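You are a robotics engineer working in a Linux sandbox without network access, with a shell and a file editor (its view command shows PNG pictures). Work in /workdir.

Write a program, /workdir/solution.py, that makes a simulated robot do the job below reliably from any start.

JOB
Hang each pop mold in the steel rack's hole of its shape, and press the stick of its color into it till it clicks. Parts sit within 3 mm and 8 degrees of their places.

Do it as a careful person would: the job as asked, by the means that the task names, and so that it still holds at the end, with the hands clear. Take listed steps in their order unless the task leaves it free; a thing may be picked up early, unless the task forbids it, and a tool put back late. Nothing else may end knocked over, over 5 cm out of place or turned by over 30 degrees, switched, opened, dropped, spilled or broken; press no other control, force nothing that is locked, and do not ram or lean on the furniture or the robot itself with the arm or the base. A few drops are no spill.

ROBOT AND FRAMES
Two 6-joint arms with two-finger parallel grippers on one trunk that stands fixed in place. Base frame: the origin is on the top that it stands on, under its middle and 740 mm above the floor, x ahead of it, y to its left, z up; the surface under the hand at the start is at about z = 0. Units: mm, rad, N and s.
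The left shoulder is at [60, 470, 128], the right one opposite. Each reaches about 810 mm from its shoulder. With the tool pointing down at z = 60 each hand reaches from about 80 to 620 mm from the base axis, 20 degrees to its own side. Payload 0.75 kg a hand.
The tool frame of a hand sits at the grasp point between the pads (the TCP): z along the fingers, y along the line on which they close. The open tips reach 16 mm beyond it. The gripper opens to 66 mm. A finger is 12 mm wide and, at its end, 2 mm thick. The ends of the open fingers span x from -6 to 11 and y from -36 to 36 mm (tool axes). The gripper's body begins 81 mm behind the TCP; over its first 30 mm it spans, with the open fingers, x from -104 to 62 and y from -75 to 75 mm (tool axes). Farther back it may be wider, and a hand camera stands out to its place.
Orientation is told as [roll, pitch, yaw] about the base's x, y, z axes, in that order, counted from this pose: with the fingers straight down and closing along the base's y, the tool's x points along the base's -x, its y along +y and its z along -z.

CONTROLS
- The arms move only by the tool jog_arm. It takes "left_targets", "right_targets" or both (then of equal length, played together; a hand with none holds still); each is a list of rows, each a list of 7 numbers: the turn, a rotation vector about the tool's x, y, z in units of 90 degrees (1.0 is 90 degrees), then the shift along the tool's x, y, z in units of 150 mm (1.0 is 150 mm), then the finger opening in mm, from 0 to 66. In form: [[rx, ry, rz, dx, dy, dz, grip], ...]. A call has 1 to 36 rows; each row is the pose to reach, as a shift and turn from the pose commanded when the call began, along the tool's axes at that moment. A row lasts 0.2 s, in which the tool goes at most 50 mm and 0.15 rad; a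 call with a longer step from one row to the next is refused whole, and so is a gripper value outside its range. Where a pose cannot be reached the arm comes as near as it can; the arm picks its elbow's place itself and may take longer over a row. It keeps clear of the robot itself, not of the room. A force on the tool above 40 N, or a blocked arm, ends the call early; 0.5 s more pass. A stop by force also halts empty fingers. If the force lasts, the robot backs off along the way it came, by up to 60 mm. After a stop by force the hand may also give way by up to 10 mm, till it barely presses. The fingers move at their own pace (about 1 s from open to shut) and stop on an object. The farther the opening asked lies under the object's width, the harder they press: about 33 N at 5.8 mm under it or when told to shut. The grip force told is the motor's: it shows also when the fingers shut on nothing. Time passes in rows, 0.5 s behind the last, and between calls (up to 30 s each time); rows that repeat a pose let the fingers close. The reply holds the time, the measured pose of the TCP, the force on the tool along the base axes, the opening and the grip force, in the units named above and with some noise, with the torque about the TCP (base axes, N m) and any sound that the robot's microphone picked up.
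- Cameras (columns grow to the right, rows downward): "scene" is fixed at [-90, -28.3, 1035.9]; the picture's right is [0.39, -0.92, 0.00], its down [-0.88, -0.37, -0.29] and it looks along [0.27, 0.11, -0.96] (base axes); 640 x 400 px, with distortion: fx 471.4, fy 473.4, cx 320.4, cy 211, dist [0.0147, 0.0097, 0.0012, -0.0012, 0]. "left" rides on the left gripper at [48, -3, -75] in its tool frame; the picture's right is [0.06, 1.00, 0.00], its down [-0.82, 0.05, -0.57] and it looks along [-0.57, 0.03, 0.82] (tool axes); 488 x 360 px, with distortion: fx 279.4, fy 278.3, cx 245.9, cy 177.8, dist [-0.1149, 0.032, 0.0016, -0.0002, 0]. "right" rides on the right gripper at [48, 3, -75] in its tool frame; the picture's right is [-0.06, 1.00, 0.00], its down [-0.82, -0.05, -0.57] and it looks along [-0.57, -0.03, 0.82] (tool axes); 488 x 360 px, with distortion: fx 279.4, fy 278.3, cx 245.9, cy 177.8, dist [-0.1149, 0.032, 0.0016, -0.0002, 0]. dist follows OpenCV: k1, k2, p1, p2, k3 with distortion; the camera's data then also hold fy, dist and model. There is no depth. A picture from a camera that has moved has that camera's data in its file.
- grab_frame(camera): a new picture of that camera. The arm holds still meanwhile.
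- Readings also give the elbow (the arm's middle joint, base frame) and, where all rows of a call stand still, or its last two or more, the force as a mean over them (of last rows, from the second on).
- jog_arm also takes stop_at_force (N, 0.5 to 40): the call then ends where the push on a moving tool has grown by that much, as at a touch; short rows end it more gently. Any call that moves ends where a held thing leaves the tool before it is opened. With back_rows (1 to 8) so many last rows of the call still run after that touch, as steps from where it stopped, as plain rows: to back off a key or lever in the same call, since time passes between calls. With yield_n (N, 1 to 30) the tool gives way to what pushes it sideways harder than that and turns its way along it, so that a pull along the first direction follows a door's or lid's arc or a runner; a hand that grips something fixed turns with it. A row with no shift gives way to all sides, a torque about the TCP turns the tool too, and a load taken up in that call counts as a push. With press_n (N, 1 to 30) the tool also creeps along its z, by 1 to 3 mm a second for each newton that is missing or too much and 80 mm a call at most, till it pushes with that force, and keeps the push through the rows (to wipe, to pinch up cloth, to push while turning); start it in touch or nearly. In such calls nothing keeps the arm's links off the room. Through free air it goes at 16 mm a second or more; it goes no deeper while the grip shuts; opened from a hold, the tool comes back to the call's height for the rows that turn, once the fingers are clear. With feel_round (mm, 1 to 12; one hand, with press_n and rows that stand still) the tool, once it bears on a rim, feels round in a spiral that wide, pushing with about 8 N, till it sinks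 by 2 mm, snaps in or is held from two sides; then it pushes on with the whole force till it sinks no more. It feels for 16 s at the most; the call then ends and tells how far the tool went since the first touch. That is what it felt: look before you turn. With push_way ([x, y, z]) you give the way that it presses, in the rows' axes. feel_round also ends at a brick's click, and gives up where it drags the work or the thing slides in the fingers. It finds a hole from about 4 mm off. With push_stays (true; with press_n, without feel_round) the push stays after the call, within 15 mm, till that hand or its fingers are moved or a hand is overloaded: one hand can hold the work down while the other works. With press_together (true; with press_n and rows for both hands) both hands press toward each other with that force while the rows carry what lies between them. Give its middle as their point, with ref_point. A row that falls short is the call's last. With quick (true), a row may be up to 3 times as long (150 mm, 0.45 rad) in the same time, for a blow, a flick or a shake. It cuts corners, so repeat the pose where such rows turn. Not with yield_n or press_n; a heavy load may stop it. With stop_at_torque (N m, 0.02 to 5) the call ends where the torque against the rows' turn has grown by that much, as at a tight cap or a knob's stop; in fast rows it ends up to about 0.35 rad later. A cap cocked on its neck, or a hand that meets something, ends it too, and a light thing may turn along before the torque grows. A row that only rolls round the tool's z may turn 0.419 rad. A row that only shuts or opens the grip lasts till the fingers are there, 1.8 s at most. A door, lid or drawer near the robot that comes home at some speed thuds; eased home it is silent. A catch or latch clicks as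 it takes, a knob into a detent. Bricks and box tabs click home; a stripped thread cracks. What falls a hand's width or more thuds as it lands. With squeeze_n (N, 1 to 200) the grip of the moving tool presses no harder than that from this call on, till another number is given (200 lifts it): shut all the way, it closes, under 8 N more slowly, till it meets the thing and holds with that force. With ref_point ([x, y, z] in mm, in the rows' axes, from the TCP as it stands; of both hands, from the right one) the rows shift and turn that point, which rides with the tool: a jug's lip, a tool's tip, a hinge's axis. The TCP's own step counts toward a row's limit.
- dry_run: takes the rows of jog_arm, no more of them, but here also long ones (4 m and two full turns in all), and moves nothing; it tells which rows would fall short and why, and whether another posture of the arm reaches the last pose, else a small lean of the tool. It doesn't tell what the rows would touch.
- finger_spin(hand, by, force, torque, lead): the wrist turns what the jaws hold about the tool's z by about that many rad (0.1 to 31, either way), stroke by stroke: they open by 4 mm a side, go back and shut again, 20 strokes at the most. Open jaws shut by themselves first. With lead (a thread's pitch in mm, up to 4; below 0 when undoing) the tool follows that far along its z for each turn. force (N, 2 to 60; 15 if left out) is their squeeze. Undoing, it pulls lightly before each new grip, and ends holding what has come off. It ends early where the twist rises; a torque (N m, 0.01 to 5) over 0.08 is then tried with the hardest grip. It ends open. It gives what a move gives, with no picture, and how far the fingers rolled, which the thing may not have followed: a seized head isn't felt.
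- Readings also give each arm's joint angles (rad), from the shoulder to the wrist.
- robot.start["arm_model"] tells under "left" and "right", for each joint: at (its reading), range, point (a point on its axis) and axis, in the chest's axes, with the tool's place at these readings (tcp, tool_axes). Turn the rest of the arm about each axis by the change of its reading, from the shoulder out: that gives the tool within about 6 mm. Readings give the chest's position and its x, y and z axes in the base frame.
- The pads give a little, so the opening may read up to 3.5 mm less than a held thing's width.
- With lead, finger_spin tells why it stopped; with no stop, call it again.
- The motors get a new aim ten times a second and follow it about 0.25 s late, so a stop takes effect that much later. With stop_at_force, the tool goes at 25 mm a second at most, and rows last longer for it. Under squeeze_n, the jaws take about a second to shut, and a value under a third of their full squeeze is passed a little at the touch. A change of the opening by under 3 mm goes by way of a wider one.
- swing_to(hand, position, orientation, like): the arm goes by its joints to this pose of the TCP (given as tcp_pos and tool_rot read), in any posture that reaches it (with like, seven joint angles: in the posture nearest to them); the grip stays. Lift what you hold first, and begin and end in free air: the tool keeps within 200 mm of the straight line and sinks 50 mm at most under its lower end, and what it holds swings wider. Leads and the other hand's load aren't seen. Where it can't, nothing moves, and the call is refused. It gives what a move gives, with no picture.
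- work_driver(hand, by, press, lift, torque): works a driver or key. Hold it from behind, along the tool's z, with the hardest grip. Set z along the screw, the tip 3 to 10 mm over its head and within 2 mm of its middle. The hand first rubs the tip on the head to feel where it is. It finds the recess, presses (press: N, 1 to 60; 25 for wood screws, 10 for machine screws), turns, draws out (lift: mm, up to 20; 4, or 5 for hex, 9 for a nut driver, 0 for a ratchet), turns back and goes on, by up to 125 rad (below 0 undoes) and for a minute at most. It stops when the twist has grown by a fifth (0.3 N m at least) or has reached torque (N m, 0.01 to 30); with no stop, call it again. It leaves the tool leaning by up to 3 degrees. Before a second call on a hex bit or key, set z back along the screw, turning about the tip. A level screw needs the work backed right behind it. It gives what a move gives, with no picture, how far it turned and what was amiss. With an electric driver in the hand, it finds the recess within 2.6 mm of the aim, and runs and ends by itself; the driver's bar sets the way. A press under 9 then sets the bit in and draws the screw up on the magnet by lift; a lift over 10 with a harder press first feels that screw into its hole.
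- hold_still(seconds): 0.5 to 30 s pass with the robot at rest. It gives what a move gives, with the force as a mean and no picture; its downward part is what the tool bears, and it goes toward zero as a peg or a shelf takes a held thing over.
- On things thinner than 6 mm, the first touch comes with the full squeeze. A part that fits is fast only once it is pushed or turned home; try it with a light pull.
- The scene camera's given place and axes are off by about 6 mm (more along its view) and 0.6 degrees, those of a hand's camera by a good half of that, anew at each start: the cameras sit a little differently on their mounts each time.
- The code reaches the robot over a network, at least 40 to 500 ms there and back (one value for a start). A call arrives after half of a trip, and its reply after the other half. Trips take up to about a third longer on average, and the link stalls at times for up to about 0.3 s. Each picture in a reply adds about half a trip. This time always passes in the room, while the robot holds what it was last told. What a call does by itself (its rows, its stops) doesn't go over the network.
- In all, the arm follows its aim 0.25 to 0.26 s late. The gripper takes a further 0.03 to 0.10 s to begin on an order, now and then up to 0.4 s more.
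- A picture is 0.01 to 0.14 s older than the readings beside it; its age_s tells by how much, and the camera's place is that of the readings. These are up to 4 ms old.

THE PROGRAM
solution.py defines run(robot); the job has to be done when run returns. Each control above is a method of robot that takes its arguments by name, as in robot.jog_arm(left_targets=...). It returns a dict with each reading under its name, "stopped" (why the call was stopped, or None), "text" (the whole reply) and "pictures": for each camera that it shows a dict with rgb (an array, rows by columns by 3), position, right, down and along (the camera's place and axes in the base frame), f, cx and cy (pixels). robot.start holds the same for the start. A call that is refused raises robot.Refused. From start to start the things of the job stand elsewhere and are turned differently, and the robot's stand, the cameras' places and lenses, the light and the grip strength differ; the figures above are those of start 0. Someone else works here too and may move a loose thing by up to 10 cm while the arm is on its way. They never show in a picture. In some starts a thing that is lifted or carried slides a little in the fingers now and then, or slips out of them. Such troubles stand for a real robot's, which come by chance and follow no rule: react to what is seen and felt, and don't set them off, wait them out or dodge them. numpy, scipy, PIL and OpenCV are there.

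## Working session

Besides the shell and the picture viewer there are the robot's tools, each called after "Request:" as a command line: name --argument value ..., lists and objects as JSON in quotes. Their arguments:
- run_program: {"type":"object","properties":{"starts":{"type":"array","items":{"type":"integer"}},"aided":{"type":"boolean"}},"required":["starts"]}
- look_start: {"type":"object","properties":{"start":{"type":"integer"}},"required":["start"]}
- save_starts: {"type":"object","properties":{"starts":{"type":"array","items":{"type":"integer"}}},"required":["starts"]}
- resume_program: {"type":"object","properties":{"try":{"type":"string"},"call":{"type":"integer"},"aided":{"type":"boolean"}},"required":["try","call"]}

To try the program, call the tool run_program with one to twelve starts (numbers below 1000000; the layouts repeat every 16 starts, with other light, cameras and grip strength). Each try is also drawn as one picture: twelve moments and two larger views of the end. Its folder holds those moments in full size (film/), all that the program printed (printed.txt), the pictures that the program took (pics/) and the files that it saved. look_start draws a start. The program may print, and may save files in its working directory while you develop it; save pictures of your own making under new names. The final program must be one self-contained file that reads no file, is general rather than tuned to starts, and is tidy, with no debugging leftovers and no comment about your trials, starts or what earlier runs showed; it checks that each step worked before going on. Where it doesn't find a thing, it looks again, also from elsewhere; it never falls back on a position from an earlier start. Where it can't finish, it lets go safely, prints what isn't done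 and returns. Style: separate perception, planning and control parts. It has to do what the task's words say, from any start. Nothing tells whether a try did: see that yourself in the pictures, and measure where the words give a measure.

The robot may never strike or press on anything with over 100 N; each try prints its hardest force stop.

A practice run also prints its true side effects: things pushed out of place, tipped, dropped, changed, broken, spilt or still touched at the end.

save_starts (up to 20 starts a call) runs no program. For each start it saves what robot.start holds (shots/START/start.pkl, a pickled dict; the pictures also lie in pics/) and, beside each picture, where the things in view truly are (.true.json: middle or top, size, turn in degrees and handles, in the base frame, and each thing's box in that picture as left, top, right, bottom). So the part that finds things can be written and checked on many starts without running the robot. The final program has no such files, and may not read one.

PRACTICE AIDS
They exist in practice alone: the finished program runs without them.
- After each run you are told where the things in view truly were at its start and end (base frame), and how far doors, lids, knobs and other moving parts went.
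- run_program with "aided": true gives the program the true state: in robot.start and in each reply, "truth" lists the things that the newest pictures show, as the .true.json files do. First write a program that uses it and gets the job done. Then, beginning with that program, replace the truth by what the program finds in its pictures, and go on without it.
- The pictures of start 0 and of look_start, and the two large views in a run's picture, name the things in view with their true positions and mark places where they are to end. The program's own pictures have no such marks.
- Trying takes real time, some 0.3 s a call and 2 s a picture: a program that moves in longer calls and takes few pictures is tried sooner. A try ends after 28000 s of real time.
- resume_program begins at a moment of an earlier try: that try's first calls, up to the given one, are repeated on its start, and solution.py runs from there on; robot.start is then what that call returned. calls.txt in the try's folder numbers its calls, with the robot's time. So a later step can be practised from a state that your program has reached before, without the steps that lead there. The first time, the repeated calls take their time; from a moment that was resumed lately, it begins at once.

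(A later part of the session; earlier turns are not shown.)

```bash
cd /workdir && cat src/c_perception.py src/d_calibration.py
```

```text
# =====================================================================================
# Perception: one picture
# =====================================================================================

class View:
    """A picture, its lens, and the best known pose of its camera."""

    NEUTRAL, DARK = -1, -2

    def __init__(self, picture, pose=None):
        self.focal = np.array([picture["f"], picture.get("fy", picture["f"])], float)
        self.centre = np.array([picture["cx"], picture["cy"]], float)
        self.warp = np.array(picture.get("dist", np.zeros(5)), float)
        self.told = np.eye(4)
        self.told[:3] = np.array([picture[key] for key in ("right", "down", "along", "position")]).T
        self.told[:3, :3] = Rotation.from_matrix(self.told[:3, :3]).as_matrix()
        self.pose = self.told if pose is None else pose
        self.screens = []        # (pose, solid, margin) of the robot's own parts in sight
        self.load = None         # (pose, solids) of the part that the hand holds

        rgb = cv2.GaussianBlur(picture["rgb"].astype(np.float32), (0, 0), 0.6)
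        self.size = np.array(rgb.shape[1::-1])
        high, low = rgb.max(2), rgb.min(2)
        pale = (high - low < 0.3 * high) & (high > 60) & (high < 250)
        white = np.percentile(rgb[pale], 70, axis=0) if pale.sum() > 500 else np.full(3, 170.0)
        tint = np.median(rgb[pale] / rgb[pale].mean(1, keepdims=True), axis=0) if pale.sum() > 500 else np.ones(3)
        self.rgb = (rgb / (tint * white.mean())).astype(np.float32)      # the table is about 1
        self.grey = np.log(self.rgb.mean(2) + 0.06)
        hue, saturation, value = cv2.split(cv2.cvtColor(self.rgb, cv2.COLOR_RGB2HSV))
        off = np.stack([np.abs((hue - HUES[colour] + 180) % 360 - 180) for colour in COLOURS])
        coloured = (saturation > 0.27) & (saturation * value > 0.07) & (off.min(0) < 35)
        self.labels = np.where(coloured, off.argmin(0), np.where(value < 0.5, self.DARK, self.NEUTRAL))
        self.dark = (self.labels == self.DARK).astype(np.float32)

    def moved_to(self, pose):
        """The same camera, hand and load at another pose, to work out what it would see."""
        twin, change = copy.copy(self), pose @ inverse(self.pose)
        twin.pose = pose
        twin.screens = [(change @ place, solid, margin) for place, solid, margin in self.screens]
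        twin.load = self.load and (change @ self.load[0], self.load[1])
        return twin

    def mask(self, colour):
        return self.labels == COLOURS.index(colour)

    def pixels(self, local):
        """Pixels of points given in the camera's frame."""
        depth = np.maximum(local[..., 2], 1.0)
        x, y = np.clip(local[..., 0] / depth, -2.5, 2.5), np.clip(local[..., 1] / depth, -2.5, 2.5)
        k1, k2, p1, p2, k3 = self.warp
        r2 = x * x + y * y
        gain = 1 + r2 * (k1 + r2 * (k2 + r2 * k3))
        return np.stack([x * gain + 2 * p1 * x * y + p2 * (r2 + 2 * x * x),
                         y * gain + p1 * (r2 + 2 * y * y) + 2 * p2 * x * y], -1) * self.focal + self.centre

    def project(self, points, frame=np.eye(4)):
        return self.pixels(carry(inverse(self.pose) @ frame, points))

    def inside(self, pixels, border=2):
        return ((pixels >= border) & (pixels <= self.size - 1 - border)).all(-1)

    def at_height(self, pixel, z):
        """The point at that height which a pixel shows, or None above the horizon."""
        matrix = np.array([[self.focal[0], 0, self.centre[0]], [0, self.focal[1], self.centre[1]], [0, 0, 1]])
        flat = cv2.undistortPoints(np.array([[pixel]], float), matrix, self.warp)[0, 0]
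        ray = self.pose[:3, :3] @ np.r_[flat, 1]
        return self.pose[:3, 3] + ray * (z - self.pose[2, 3]) / ray[2] if ray[2] < -0.1 else None

    def unscreened(self, points, frame, screens=()):
        """Which points of a frame are in the picture and behind none of the screening solids."""
        world = carry(frame, points)
        local = carry(inverse(self.pose), world)
        free = (local[:, 2] > 20) & self.inside(self.pixels(local), 3)
        held = [(self.load[0], solid, 3.0) for solid in self.load[1]] if self.load else []
        for pose, solid, margin in [*self.screens, *held, *screens]:
            back = inverse(pose)
            free &= ~solid.blocks((back @ self.pose)[:3, 3], carry(back, world), margin)
        return free

    def paint(self, canvas, pose, solids, origin=(0, 0), scale=1.0):
        """Fill the silhouettes of convex solids."""
        for solid in solids:
            pixels = (self.project(solid.corners, pose) - origin + 0.5) * scale - 0.5
            hull = cv2.convexHull(np.round(np.clip(pixels, -2000, 2000) * 16).astype(np.int32))
            cv2.fillConvexPoly(canvas, hull, 1, cv2.LINE_8, 4)
        return canvas


def sample(image, pixels):
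    pixels = pixels.astype(np.float32)
    return cv2.remap(image, pixels[..., 0], pixels[..., 1], cv2.INTER_LINEAR, borderMode=cv2.BORDER_REPLICATE)


# =====================================================================================
# Perception: fitting a model's edges to a picture
# =====================================================================================

@dataclass
class Edges:
    """Points on a model's edges. An outline has the thing's colour to one side only."""
    points: np.ndarray
    tangents: np.ndarray
    outline: np.ndarray

    @classmethod
    def along(cls, corners, spacing, outline=False):
        """Evenly spread points along a closed line, kept clear of its corners."""
        sides = np.roll(corners, -1, 0) - corners
        lengths = np.linalg.norm(sides, axis=1)
        counts = np.maximum(np.round(lengths / spacing), lengths > 0.3 * spacing).astype(int)
        side = np.repeat(np.arange(len(corners)), counts)
        share = (np.concatenate([np.arange(count) for count in counts]) + 0.75) / (counts[side] + 0.5)
        return cls(corners[side] + sides[side] * share[:, None], unit(sides[side]), np.full(len(side), outline))

    @classmethod
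    def join(cls, groups):
        return cls(*(np.concatenate([getattr(group, key) for group in groups])
                     for key in ("points", "tangents", "outline")))

    def __getitem__(self, chosen):
        return Edges(self.points[chosen], self.tangents[chosen], self.outline[chosen])

    def __len__(self):
        return len(self.points)

    def in_picture(self, view, pose):
        """Their pixels and their normals in the picture."""
        pixels = view.project(self.points, pose)
        along = unit(view.project(self.points + 0.3 * self.tangents, pose) - pixels)
        return pixels, np.stack([along[..., 1], -along[..., 0]], -1)


@dataclass
class Fit:
    pose: np.ndarray
    support: float = 0.0         # how many edge points the picture confirms
    count: int = 0               # how many should be in sight
    information: np.ndarray = field(default_factory=lambda: np.zeros((6, 6)))
    share: float = 1.0           # what share of its edges nothing hides

    @property
    def quality(self):
        return self.support / max(self.count, 1)


def nearest_edges(view, edges, pose, reach, mask):
    """For each edge point: the edge that the picture has near it, its normal and a weight."""
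    pixels, normals = edges.in_picture(view, pose)
    steps = np.arange(-reach - 2, reach + 2.01, 0.5)
    line = pixels[:, None] + steps[:, None] * normals[:, None]
    beside = 1.1 * np.stack([-normals[:, 1], normals[:, 0]], -1)[:, None]
    profile = sum(sample(view.rgb, line + k * beside) for k in (-1, 0, 1)) / 3
    slope = np.linalg.norm(profile[:, 2:] - profile[:, :-2], axis=2) / np.sqrt(3)
    level = profile.mean(2)[:, 1:-1] + 0.06
    steps = steps[4:-4]
    before, here, after = slope[:, 2:-4], slope[:, 3:-3], slope[:, 4:-2]
    contrast = here / level[:, 3:-3]
    strength = contrast / (contrast + 0.02) * (contrast > 0.006) * ((here >= before) & (here > after))
    if mask is not None:
        own = sample(mask, line)
        shaded = np.maximum(own, sample(view.dark, line))
        leaves = np.clip(1.5 * (own[:, :-8] - own[:, 8:]), 0, 1) * contrast / (contrast + 0.06)
        strength = strength * np.where(edges.outline[:, None], leaves, np.minimum(shaded[:, :-8], shaded[:, 8:]))
    best = (strength * np.exp(-0.5 * (steps / reach) ** 2)).argmax(1)
    chosen = np.arange(len(best)), best
    bend = np.minimum(before[chosen] - 2 * here[chosen] + after[chosen], -1e-9)
    offset = steps[best] + np.clip(0.25 * (before[chosen] - after[chosen]) / bend, -0.5, 0.5)
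    return pixels + offset[:, None] * normals, normals, strength[chosen]


def fit_edges(view, model, pose, prior, reaches, mask=None):
    """Move a pose till the model's edges lie on the picture's.

    model(pose) gives the edges in sight; prior(pose) gives misfits in standard deviations.
    """
    nudges = [to_pose(step) for step in np.diag([1e-4] * 3 + [1e-2] * 3)]
    sizes = np.array([1e-4] * 3 + [1e-2] * 3)
    fit = Fit(pose)
    for reach in reaches:
        edges = model(pose)
        if len(edges) < 8:
            return Fit(pose)
        found, normals, weights = nearest_edges(view, edges, pose, reach, mask)

        def misfit(trial):
            return np.r_[((view.project(edges.points, trial) - found) * normals).sum(1), prior(trial)]

        count = len(edges)
        for tolerance in (0.5 * reach, 0.3 * reach, 0.25 * reach):
            error = misfit(pose)
            slopes = (np.array([misfit(pose @ nudge) for nudge in nudges]) - error).T / sizes
            trust = np.ones(len(error))
            trust[:count] = weights / (1 + (error[:count] / tolerance) ** 2) / (0.45 * reach) ** 2
            normal = slopes.T @ (slopes * trust[:, None]) + np.diag([1.0] * 3 + [1e-4] * 3)
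            pose = pose @ to_pose(-np.linalg.solve(normal, slopes.T @ (trust * error)))
        support = (np.minimum(1.5 * weights, 1) * np.exp(-0.5 * (misfit(pose)[:count] / 0.8) ** 2)).sum()
        fit = Fit(pose, support, count, slopes[:count].T @ (slopes[:count] * trust[:count, None]))
    return fit


def near(reference, turn, offset):
    """A prior: the pose is the reference, give or take so much about and along its axes."""
    back, spread = inverse(reference), np.r_[np.broadcast_to(turn, 3), np.broadcast_to(offset, 3)]
    return lambda pose: to_step(back @ pose) / spread


def level_at(z, give, slant=0.0, tilt=DEG):
    """A prior: the origin is at that height and z leans by that much, anywhere and any way round."""
    def misfit(pose):
        leaning = [lean(pose) - slant] if slant > 0.2 else pose[:2, 2]
        return np.r_[(pose[2, 3] - z) / give, np.array(leaning) / tilt]
    return misfit


def search_level(view, edges, z, middle, span, headings, scales=(1.0,), keep=6):
    """Best poses of a flat, level model at height z within span of a middle, by its edges alone."""
    cell = max(1.5, np.linalg.norm(np.r_[middle, z] - view.pose[:3, 3]) / view.focal[0])
    half = int(np.linalg.norm(edges.points, axis=1).max() * max(scales) / cell) + 3
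    xs, ys = (m + cell * np.arange(-int(s / cell) - half, int(s / cell) + half + 1) for m, s in zip(middle, span))
    grid = np.stack(np.broadcast_arrays(xs[None], ys[:, None], float(z)), -1)
    seen = view.unscreened(grid.reshape(-1, 3), np.eye(4)).reshape(grid.shape[:2])
    flat = sample(view.grey, view.project(grid))
    gx, gy = cv2.Sobel(flat, -1, 1, 0) / 8, cv2.Sobel(flat, -1, 0, 1) / 8
    doubled = np.dstack([gx * gx - gy * gy, 2 * gx * gy]) * (seen / (gx * gx + gy * gy + 0.01 ** 2))[..., None]
    doubled = cv2.GaussianBlur(doubled.astype(np.float32), (0, 0), 1.0)
    rows, columns = doubled.shape[0] - 2 * half, doubled.shape[1] - 2 * half
    found = []
    for angle, scale in itertools.product(headings, scales):
        cells = np.round(carry(turn_z(angle), edges.points)[:, :2] * scale / cell).astype(int) + half
        across = 2 * (np.arctan2(edges.tangents[:, 1], edges.tangents[:, 0]) + angle) + np.pi
        score = np.zeros((rows, columns), np.float32)
        for (i, j), way in zip(cells, np.c_[np.cos(across), np.sin(across)].astype(np.float32)):
            window = doubled[j:j + rows, i:i + columns]
            score += window[..., 0] * way[0] + window[..., 1] * way[1]
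        for _ in range(2):
            j, i = np.unravel_index(score.argmax(), score.shape)
            spot = np.array([xs[i + half], ys[j + half], z])
            spot = view.pose[:3, 3] + (spot - view.pose[:3, 3]) / scale
            found.append((score[j, i], shift(*spot) @ turn_z(angle)))
            score[max(j - 8, 0):j + 9, max(i - 8, 0):i + 9] = -np.inf
    best = []
    for _, pose in sorted(found, key=lambda entry: -entry[0]):
        if len(best) < keep and all(gap > 15 or angle > 8 * DEG for gap, angle in (apart(pose, b) for b in best)):
            best.append(pose)
    return best


# =====================================================================================
# Perception: the rack, the things round it, and the fingers
# =====================================================================================

RACK_EDGES = Edges.join(
    [Edges.along(carry(hole(colour), ring(section(colour, CUTS[colour][0]), 0)), 4.0) for colour in COLOURS]
    + [Edges.along(ring(rectangle(170, 40), 0), 8.0)])

BLOCK_HOLES = np.array([(33 * i, -32 if i % 2 else 32) for i in range(-2, 3)], float)
BLOCK_EDGES = Edges.join(
    [Edges.along(ring(ellipse(8, corners=12) + middle, 0), 4.0) for middle in BLOCK_HOLES]
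    + [Edges.along(ring(rectangle(95, 58, bevel=5), 0), 8.0)])

FINGER_LINES = np.array([[[12.8, 13.3, -10], [7.5, 1.6, 16.5]], [[7.5, 0.15, 16.5], [-2.3, 0.15, 16.5]],
                         [[-2.3, 0.15, 16.5], [-19.1, 4.7, -30]]])


def fit_plate(view, edges, pose, prior, reaches, screens=()):
    def model(trial):
        return edges[view.unscreened(edges.points, trial, screens)]
    return fit_edges(view, model, pose, prior, reaches)


def plate_fits(view, edges, z):
    """Likely poses of the rack's or the block's top anywhere on the table, from afar, best first."""
    guesses = search_level(view, edges[::2], z, (280, 0), (300, 600), np.arange(0, 360, 3) * DEG, keep=10)
    fits = [fit_plate(view, edges, guess @ turn_z(way), level_at(z, 8), (4, 3, 2, 1.5))
            for guess in guesses for way in (0, np.pi)]
    return sorted(fits, key=lambda fit: -fit.support)


def find_rack(view):
    fit = plate_fits(view, RACK_EDGES, RACK_TOP)[0]
    return levelled(fit.pose, RACK_TOP) if fit.support > 0.5 * len(RACK_EDGES) else None


def find_block(view):
    """The block's pose, or None. Most of its holes must show, darker than its top."""
    holes = ring(BLOCK_HOLES, 0)
    for fit in plate_fits(view, BLOCK_EDGES, BLOCK_TOP):
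        inside, *beside = (sample(view.grey, view.project(holes + (step, 0, 0), fit.pose)[None])[0]
                           for step in (0, -17, 17))
        if fit.support > 0.5 * len(BLOCK_EDGES) and (inside < np.min(beside, axis=0) - 0.25).sum() >= 3:
            return levelled(fit.pose, BLOCK_TOP)
    return None


def find_rack_near(view, rack, span, screens=()):
    """The rack in a hand's picture, within span of where it is thought to be, either way round."""
    spread = np.arange(-3, 4) * 3 * DEG * span / 60
    headings = heading(rack[:3, 0]) + np.r_[spread, spread + np.pi]
    guesses = search_level(view, RACK_EDGES[::2], RACK_TOP, rack[:2, 3], (span, span), headings, (0.95, 1, 1.05))
    fits = [fit_plate(view, RACK_EDGES, guess, near(guess, 4 * DEG, 15), (8, 6, 4, 3, 2, 2), screens)
            for guess in guesses]
    return max(fits, key=lambda fit: fit.support)


def patches(view, mask, z):
    """For each patch of a mask: its pixel, the point at height z that this shows, and its area in mm2."""
    _, _, stats, middles = cv2.connectedComponentsWithStats(mask.astype(np.uint8))
    for pixel, count in zip(middles[1:], stats[1:, cv2.CC_STAT_AREA]):
        spot = view.at_height(pixel, z) if count > 12 else None
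        if spot is not None and -130 < spot[0] < 800 and abs(spot[1]) < 780:
            yield pixel, spot, count * (np.linalg.norm(spot - view.pose[:3, 3]) / view.focal[0]) ** 2


def find_leaflet(view):
    """The leaflet's pose, from the row of five coloured discs in its lower corner, or None."""
    pitch, first = 34.4, carry(turn_x(-LEAFLET_LEAN), np.array([[19.0, 0, 45]]))[0]
    discs = [(i, spot) for i, colour in enumerate(COLOURS)
             for _, spot, area in patches(view, view.mask(colour), first[2]) if 200 < area < 1100]
    best, least = None, np.inf
    for (i, a), (j, b) in itertools.combinations(discs, 2):
        if j - i < 3 or abs(np.linalg.norm(b - a) / (j - i) - pitch) > 3:
            continue
        step = (b - a) / (j - i)
        misses = [min([np.linalg.norm(spot - a - (k - i) * step) for m, spot in discs if m == k] + [10])
                  for k in range(5)]
        if sum(misses) < min(least, 15):
            best, least = shift(*(a - i * step)) @ turn_z(heading(step)) @ shift(*-first), sum(misses)
    return best


def find_carton(view):
    """The pose of the red carton, which is far larger than any part, or None."""
    for _, spot, area in patches(view, view.mask("red"), 100.0):
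        if area > 6500:
            return shift(*spot[:2], 0)
    return None


def fit_fingers(view, tool, gap):
    """The tool's pose as the hand's own camera sees it, from the outline of the open fingers."""
    points, tangents = [], []
    for side, (line, count) in itertools.product((-1, 1), zip(FINGER_LINES, (14, 5, 20))):
        start, end = (line + [0, gap / 2, 0]) * [1, side, 1]
        points.append(start + (end - start) * (np.arange(count)[:, None] + 1) / (count + 1))
        tangents.append(np.tile(unit(end - start) * -side, (count, 1)))
    edges = Edges(np.vstack(points), np.vstack(tangents), np.ones(2 * 39, bool))
    return fit_edges(view, lambda _: edges, tool, near(tool, 0.5 * DEG, 5.0), (30, 20, 10, 5, 3, 2), view.dark)


# =====================================================================================
# Perception: calibrating the arms on the rack
# =====================================================================================

class Calibration:
    """What the motors' readings miss: each joint's zero and each hand camera's seat.

    Both are solved from sightings of the rack and of the fingers, together with the rack's pose.
    An arm's errors are six joint zeros, six for its camera's seat and three for its foot.
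    """

    SPREAD = np.r_[np.array([1.5, 1, 1, 3, 2, 2]) * DEG, [0.3 * DEG] * 3, 2, 2, 4, 1, 1, 1]
    RACK_JITTER = np.diag(np.r_[np.array([0.45, 0.15, 0.1]) * DEG, 0.25, 0.25, 0.5] ** 2)
    FINGER_JITTER = np.diag(np.r_[[0.15 * DEG] * 3, 0.4, 0.4, 0.8] ** 2)

    def __init__(self, arms, seats):
        self.arms, self.seats = arms, seats
        self.errors = {hand: np.zeros(len(self.SPREAD)) for hand in HANDS}
        self.finger_sightings, self.rack_sightings, self.racks = [], [], []

    def links(self, hand, q, errors=None):
        """The true frames of the upper arm, the forearm and the tool for joint readings."""
        errors = self.errors[hand] if errors is None else errors
        return [shift(*errors[12:]) @ link for link in self.arms[hand].links(q + errors[:6])]

    def tool(self, hand, q):
        return self.links(hand, q)[2]

    def seat(self, hand):
        """The camera's true pose in the tool's frame."""
        return self.seats[hand] @ to_pose(self.errors[hand][6:12])

    def joints(self, hand, tool):
        """The joint readings at which the tool truly has these poses."""
        errors = self.errors[hand]
        return self.arms[hand].solve(shift(*-errors[12:]) @ tool) - errors[:6]

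    @property
    def rack(self):
        x, y, angle = self.racks[-1]
        return shift(x, y, RACK_TOP) @ turn_z(angle)

    def rack_stands_at(self, pose):
        """Begin a new account of the rack's pose: it was first found, or has been moved."""
        self.racks.append(np.array([pose[0, 3], pose[1, 3], heading(pose[:3, 0])]))

    @staticmethod
    def _whitener(information, jitter):
        spread = np.linalg.inv(information + np.diag([10.0] * 3 + [1e-3] * 3)) + jitter
        return np.linalg.inv(np.linalg.cholesky(spread))

    def add_fingers(self, hand, camera, fit):
        whitener = self._whitener(fit.information, self.FINGER_JITTER)
        self.finger_sightings.append((hand, inverse(fit.pose) @ camera, whitener))

    def add_rack(self, hand, q, camera, fit):
        whitener = self._whitener(fit.information / 4, self.RACK_JITTER)
        self.rack_sightings.append((hand, q, len(self.racks) - 1, inverse(fit.pose) @ camera, whitener))

    def solve(self):
        size = len(self.SPREAD)
        racks_before = np.array(self.racks).ravel()
        rack_spread = np.tile([25, 25, 5 * DEG], len(self.racks))

        def soften(error):
            return error / (1 + error @ error / 25) ** 0.4

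        def misfits(x):
            errors = dict(zip(HANDS, (x[:size], x[size:2 * size])))
            seats = {hand: self.seats[hand] @ to_pose(errors[hand][6:12]) for hand in HANDS}
            racks = [shift(a, b, RACK_TOP) @ turn_z(c) for a, b, c in x[2 * size:].reshape(-1, 3)]
            out = [errors[hand] / self.SPREAD for hand in HANDS] + [(x[2 * size:] - racks_before) / rack_spread]
            for hand, camera, whitener in self.finger_sightings:
                out.append(soften(whitener @ to_step(camera @ inverse(seats[hand]))))
            for hand, q, stand, camera, whitener in self.rack_sightings:
                expected = self.links(hand, q, errors[hand])[2] @ seats[hand]
                out.append(soften(whitener @ to_step(camera @ inverse(expected) @ racks[stand])))
            return np.concatenate(out)

        start = np.concatenate([self.errors[hand] for hand in HANDS] + [racks_before])
        scale = np.r_[self.SPREAD, self.SPREAD, rack_spread]
        result = least_squares(lambda step: misfits(start + step * scale), np.zeros(len(start)), method="lm",
                               xtol=1e-4, ftol=1e-4, max_nfev=12 * len(start))
        x = start + result.x * scale
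        self.errors = dict(zip(HANDS, (x[:size], x[size:2 * size])))
        self.racks = list(x[2 * size:].reshape(-1, 3))
```

```bash
cd /workdir && cat src/e_parts.py src/f_world.py
```

```text
# =====================================================================================
# Perception: molds and sticks
# =====================================================================================

def part_edges(view, part, pose, spacing):
    """The edges of a part that the camera would see: its contours and, for a mold, its inside."""
    eye = (inverse(pose) @ view.pose)[:3, 3]
    groups = []
    for solid in part.solids:
        local = carry(inverse(view.pose) @ pose, solid.corners)
        flat = local[:, :2] / np.maximum(local[:, 2:], 1.0)
        hull = cv2.convexHull(flat.astype(np.float32), returnPoints=False)[:, 0]
        edges = Edges.along(solid.corners[hull], spacing, outline=True)
        shown = np.ones(len(edges), bool)
        for rest in part.solids:
            if rest is not solid and len(edges):
                shown &= ~rest.blocks(eye, edges.points, 0.3)
                edges.outline &= ~rest.blocks(eye, eye + 4 * (edges.points - eye), 0.0)
        groups.append(edges[shown])
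    if eye[2] > 0:
        for depth, line in enumerate(part.openings):
            edges = Edges.along(line, spacing)
            for nearer in part.openings[:depth]:
                share = (nearer[0, 2] - eye[2]) / (edges.points[:, 2] - eye[2])
                edges = edges[within(nearer, eye + share[:, None] * (edges.points - eye), 0.8)]
            groups.append(edges)
    return Edges.join(groups)


def within(outline, points, margin):
    """Which points lie inside a convex, anticlockwise outline by more than the margin."""
    sides = unit(np.roll(outline, -1, 0) - outline)
    offsets = points[:, None] - outline
    return (sides[:, 0] * offsets[..., 1] - sides[:, 1] * offsets[..., 0] > margin).all(1)


def fit_part(view, part, pose, prior, reaches, screens=()):
    spacing = max(2.0, 3 * np.linalg.norm(pose[:3, 3] - view.pose[:3, 3]) / view.focal[0])
    own = view.mask(part.colour)
    foreign = cv2.erode(((view.labels >= 0) & ~own).astype(np.float32), np.ones((5, 5)))

    def model(trial):
        edges = part_edges(view, part, trial, spacing)
        covered = sample(foreign, view.project(edges.points, trial)[None])[0] > 0.5
        return edges[view.unscreened(edges.points, trial, screens) & ~covered]

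    fit = fit_edges(view, model, pose, prior, reaches, own.astype(np.float32))
    fit.share = fit.count / max(len(part_edges(view, part, fit.pose, spacing)), 1)
    return fit


def resting_prior(part, pose):
    """A prior that says how a part in about this pose must rest: level, or on its flange and one end."""
    if min(lean(pose), np.pi - lean(pose)) < 6 * DEG:
        loose = near(pose, 20 * DEG, 8.0)
        return lambda trial: np.r_[loose(trial), trial[:2, 2] / (0.15 * DEG)]

    def lows(trial):
        heights = [(solid.corners @ trial[2, :3]).min() + trial[2, 3] for solid in part.solids]
        return np.array([heights[0], min(heights[1:])])

    top = min((0.0, BLOCK_TOP, RACK_TOP), key=lambda z: abs(lows(pose)[0] - z))
    loose = near(pose, 12 * DEG, 10.0)
    return lambda trial: np.r_[loose(trial), (lows(trial) - top) / (0.5, 0.5), np.diff(lows(trial)) / 0.15]


def track_part(view, part, pose, screens=()):
    """Refine a pose that is nearly right. The part is taken to be at rest, unless the picture says otherwise."""
    reaches = (8, 6, 4, 3, 2, 2)
    free = fit_part(view, part, pose, near(pose, 8 * DEG, 8.0), reaches, screens)
    settled = fit_part(view, part, pose, resting_prior(part, pose), reaches, screens)
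    return settled if settled.support > 0.9 * free.support else free


def refine_guesses(view, part, guesses, screens=()):
    """The best fit from rough poses whose turn about the part's own axis is unknown."""
    rough = [fit_part(view, part, trial, near(trial, (DEG, DEG, 8 * DEG), 15), (10, 7, 4), screens)
             for guess in guesses for trial in guess @ turn_z(part.rolls)]
    rough.sort(key=lambda fit: -fit.support * fit.quality)
    fits = [track_part(view, part, fit.pose, screens) for fit in rough[:3]]
    return max(fits, key=lambda fit: fit.support * fit.quality, default=None)


def silhouette_guesses(view, part, own, tops):
    """Resting poses whose silhouettes best cover patches of a mask, best first, with their scores.

    tops(spot) gives the heights of what the part could rest on there.
    """
    hidden = np.zeros(own.shape, np.uint8)
    for pose, solid, _ in view.screens:
        view.paint(hidden, pose, [solid])
    worth = np.where(own, 1.0, np.where(view.labels == View.NEUTRAL, -1.0, -0.4) * (hidden == 0)).astype(np.float32)
    best = []
    for pixel, spot, area in patches(view, own, 40.0):
        if 350 < area < 25000:
            kept = []
            guesses = patch_guesses(view, part, worth, pixel, spot, area, tops(spot))
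            for score, pose in sorted(guesses, key=lambda guess: -guess[0]):
                if len(kept) < 4 and not any(alike(pose, known, 20, 25 * DEG) for _, known in kept):
                    kept.append((score, pose))
            best += kept
    return sorted(best, key=lambda guess: -guess[0])


def patch_guesses(view, part, worth, pixel, spot, area, heights):
    """Slide the silhouette of each resting pose over one patch."""
    size, margin, per_mm = 130, 22, 0.55
    scale = per_mm * np.linalg.norm(spot - view.pose[:3, 3]) / view.focal[0]
    origin = pixel - size / 2 / scale
    matrix = np.c_[scale * np.eye(2), (0.5 - origin) * scale - 0.5]
    window = cv2.warpAffine(cv2.GaussianBlur(worth, (0, 0), 0.4 / scale), matrix, (size, size))
    for (odds, resting), height in itertools.product(part.rests, heights):
        if carry(resting, part.hull)[:, 2].min() + height < -10:
            continue
        middle = carry(resting, part.middle[None])[0]
        spot = view.at_height(pixel, middle[2] + height)
        pose = moved(resting, spot - middle)
        stencil = view.paint(np.zeros((size - 2 * margin,) * 2, np.uint8), pose, part.solids,
                             origin + margin / scale, scale).astype(np.float32)
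        _, score, _, corner = cv2.minMaxLoc(cv2.matchTemplate(window, stencil, cv2.TM_CCORR))
        found = view.at_height(pixel + (np.array(corner) - margin) / scale, spot[2])
        if found is not None:
            covered = max(stencil.sum(), 1)
            score *= odds * (0.9 if height and lean(pose) > 0.1 else 1)
            yield score / np.clip(area * per_mm ** 2, covered, 1.6 * covered), moved(pose, found - spot)


def alike(a, b, distance, angle):
    """Whether two poses of a part have about the same place and axis."""
    return np.linalg.norm(a[:3, 3] - b[:3, 3]) < distance and a[:3, 2] @ b[:3, 2] > np.cos(angle)


def measure_grasp(view, tool, hold):
    """Where a held part really sits: the tool's pose in its frame, or None if it is not seen."""
    expected = tool @ inverse(hold.grasp)
    pinch = tool @ shift(*PINCH)

    def tried(swing, slide):
        start = pinch @ shift(0, 0, slide) @ turn_y(swing) @ inverse(pinch) @ expected
        carrier = inverse(start) @ pinch
        loose = near(start @ carrier, (2.5 * DEG, 8 * DEG, 6 * DEG), (4, 0.7, 4))
        return fit_part(view, hold.part, start, lambda pose: loose(pose @ carrier), (14, 10, 6, 4, 3, 2, 2))

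    fit = tried(0, 0)
    if fit.quality < 0.65:
        fits = [fit] + [tried(swing * DEG, slide) for swing in (-36, -24, -12, 0, 12, 24, 36) for slide in (-4, 3, 10)]
        fit = max(fits, key=lambda trial: trial.support * trial.quality)
    return inverse(fit.pose) @ tool if fit.quality > 0.45 and fit.support > 15 else None


# =====================================================================================
# Perception: what is known of the room
# =====================================================================================

@dataclass
class Hold:
    """A part in a hand, and the tool's pose in the part's frame."""
    hand: str
    part: object
    grasp: np.ndarray
    width: float


class World:
    """Where each thing was last seen."""

    MOVED_AT_MOST = 150.0

    def __init__(self):
        self.furniture = {}          # name -> pose
        self.poses = {}              # part -> pose; none for a part that is held or lost
        self.measured = set()        # parts whose pose comes from a close look
        self.placed = set()          # parts that were seen to be home
        self.dead_ends = []          # (part, spot) where a close look did not find it
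        self.hold = None
        self.wall = 580.0            # nothing may reach farther left than this

    def home(self, part):
        """Where a part belongs."""
        seat = self.furniture["rack"] @ hole(part.colour) @ shift(0, 0, COLLAR_DEPTH)
        mold = MOLDS[part.colour]
        if isinstance(part, Stick) and mold in self.placed:
            seat[:2, 3] = self.poses[mold][:2, 3]
        return seat

    def solids(self, without=()):
        """(pose, solid) of everything on the table."""
        things = [(pose, FURNITURE[name]) for name, pose in self.furniture.items() if name not in without]
        things += [(pose, part.solids) for part, pose in self.poses.items() if part not in without]
        return STAND + [(pose, solid) for pose, solids in things for solid in solids]

    def screens(self, spot, without=()):
        """What may hide things near a spot."""
        return [(pose, solid, 1.5) for pose, solid in self.solids(without)
                if solid.distance(carry(inverse(pose), spot[None]), 0)[0] < 220]

    def forget(self, part):
        self.poses.pop(part, None)
        self.measured.discard(part)
        self.placed.discard(part)

    def note(self, part, pose, measured):
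        self.poses[part] = pose
        (self.measured.add if measured else self.measured.discard)(part)
        self.wall = max(self.wall, pose[1, 3] + 105)

    def move_rack(self, pose):
        """The rack is seen at this pose; what hangs in it has gone along."""
        for part in self.placed:
            self.poses[part] = pose @ inverse(self.furniture["rack"]) @ self.poses[part]
        self.furniture["rack"] = pose

    def correct(self, change):
        """Put right an error that all poses share."""
        self.furniture = {name: change @ pose for name, pose in self.furniture.items()}
        self.poses = {part: change @ pose for part, pose in self.poses.items()}

    def tops(self, spot):
        """Heights that a part near this spot could rest at; none where the spot is a print."""
        def local(name):
            return carry(inverse(self.furniture[name]), spot[None])[0] if name in self.furniture else np.full(3, 1e4)

        if (abs(local("leaflet")[0]) < 260 and local("leaflet")[1] > -3) or np.hypot(*local("carton")[:2]) < 130:
            return []
        heights = [0.0]
        if (np.abs(local("block")[:2]) < (150, 110)).all() or "block" not in self.furniture:
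            heights.append(BLOCK_TOP)
        if (np.abs(local("rack")[:2]) < (200, 80)).all():
            heights += [RACK_TOP, RACK_TOP + COLLAR_DEPTH]
        return heights

    def unexplained(self, view, colour, known, margin):
        """The pixels of a colour that none of the known parts, nor the held one, accounts for."""
        taken = np.zeros(view.labels.shape, np.uint8)
        for part in known:
            view.paint(taken, self.poses[part], part.solids)
        if view.load is not None:
            view.paint(taken, *view.load)
        return view.mask(colour) & (cv2.dilate(taken, np.ones((2 * margin + 1,) * 2)) == 0)

    def loose(self, colour):
        """The parts of a colour that are neither home nor in a hand."""
        return [part for part in (MOLDS[colour], STICKS[colour])
                if part not in self.placed and not (self.hold and self.hold.part is part)]

    def survey_furniture(self, view):
        """Look for the furniture that is not known yet in a picture from afar."""
        finders = dict(rack=find_rack, block=find_block, leaflet=find_leaflet, carton=find_carton)
        for name, find in finders.items():
            if name not in self.furniture and (pose := find(view)) is not None:
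                self.furniture[name] = pose

    def survey_from_afar(self, view):
        """Give lost parts a rough pose, by their silhouettes."""
        def fresh(part, pose):
            return not any(part is missed and np.linalg.norm(pose[:2, 3] - spot[:2]) < 45
                           for missed, spot in self.dead_ends)

        def separate(choice):
            middles = [carry(pose, part.middle[None]) for _, part, pose in choice if pose is not None]
            return len(middles) < 2 or np.linalg.norm(middles[0] - middles[1]) > 45

        for colour in COLOURS:
            own = self.unexplained(view, colour, [part for part in self.poses if part.colour == colour], 5)
            options = [[(0.25, part, None)] + [(score, part, pose) for score, pose
                                               in silhouette_guesses(view, part, own, self.tops) if fresh(part, pose)]
                       for part in self.loose(colour) if part not in self.poses]
            choices = filter(separate, itertools.product(*options))
            for _, part, pose in max(choices, key=lambda choice: sum(option[0] for option in choice)):
                if pose is not None:
                    self.note(part, pose, measured=False)

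    def survey_closely(self, view):
        """Measure the loose parts that a hand's picture shows well, and tell which they are."""
        self.follow_block(view)
        seen = set()
        for colour in COLOURS:
            wanted = self.loose(colour)
            known = [part for part in self.placed if part.colour == colour]
            while wanted:
                own = self.unexplained(view, colour, known, 7)
                fits = {part: fit for part in wanted if (fit := self.measure(view, part, own))}
                if not fits:
                    break
                part = max(fits, key=lambda candidate: fits[candidate].support * fits[candidate].quality)
                self.note(part, fits[part].pose, measured=True)
                wanted.remove(part)
                known.append(part)
                seen.add(part)
            for part in wanted:
                if part in self.poses and any(alike(self.poses[part], self.poses[other_part], 40, np.pi)
                                              for other_part in seen if other_part.colour == colour):
                    self.forget(part)
        return seen

    def measure(self, view, part, own):
        """A convincing fit of a part to the unexplained pixels of its colour, or None."""
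        last = self.poses[part] if part in self.measured else None

        def tops(spot):
            in_range = last is None or np.linalg.norm(spot[:2] - last[:2, 3]) < self.MOVED_AT_MOST
            return self.tops(spot) if in_range and np.linalg.norm(spot - view.pose[:3, 3]) < 420 else []

        def convincing(fit, quality):
            return fit is not None and fit.quality > quality and fit.share > 0.45

        if own.sum() < 300:
            return None
        if last is not None:
            fit = track_part(view, part, last, self.screens(last[:3, 3], [part]))
            if convincing(fit, 0.66):
                return fit
        guesses = [pose for score, pose in silhouette_guesses(view, part, own, tops)[:4] if score > 0.2]
        if not guesses:
            return None
        rough = [other_part for other_part in PARTS if other_part not in self.measured]
        fit = refine_guesses(view, part, guesses, self.screens(guesses[0][:3, 3], [part, *rough]))
        return fit if convincing(fit, 0.48) and (isinstance(part, Mold) or self.could_stand(fit.pose)) else None

    def could_stand(self, pose):
        """A stick is upright only where something holds it up."""
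        return lean(pose) > 30 * DEG or any(abs(pose[2, 3] - PLUG_DEPTH / 2 - top) < 9
                                            for top in self.tops(pose[:3, 3]) if top)

    def follow_block(self, view):
        if "block" in self.furniture:
            block = self.furniture["block"]
            fit = fit_plate(view, BLOCK_EDGES, block, near(block, (0.5 * DEG, 0.5 * DEG, 3 * DEG), (12, 12, 1)),
                            (18, 12, 8, 5, 3, 2), self.screens(block[:3, 3], ["block"]))
            if fit.support > 35 and fit.quality > 0.6:
                self.furniture["block"] = levelled(fit.pose, BLOCK_TOP)

    def sight_rack(self, view):
        """The rack's pose in a hand's picture, or None. It is sought farther off if it is not in its place."""
        rack = self.furniture["rack"]
        screens = self.screens(rack[:3, 3], ["rack"])
        fit = fit_plate(view, RACK_EDGES, rack, near(rack, 0.4 * DEG, (2, 2, 1)), (6, 4, 3, 2, 2), screens)
        if fit.quality > 0.62 and fit.support > 25:
            return fit.pose
        fit = find_rack_near(view, rack, 120)
        return fit.pose if fit.quality > 0.7 and fit.support > 90 else None
```

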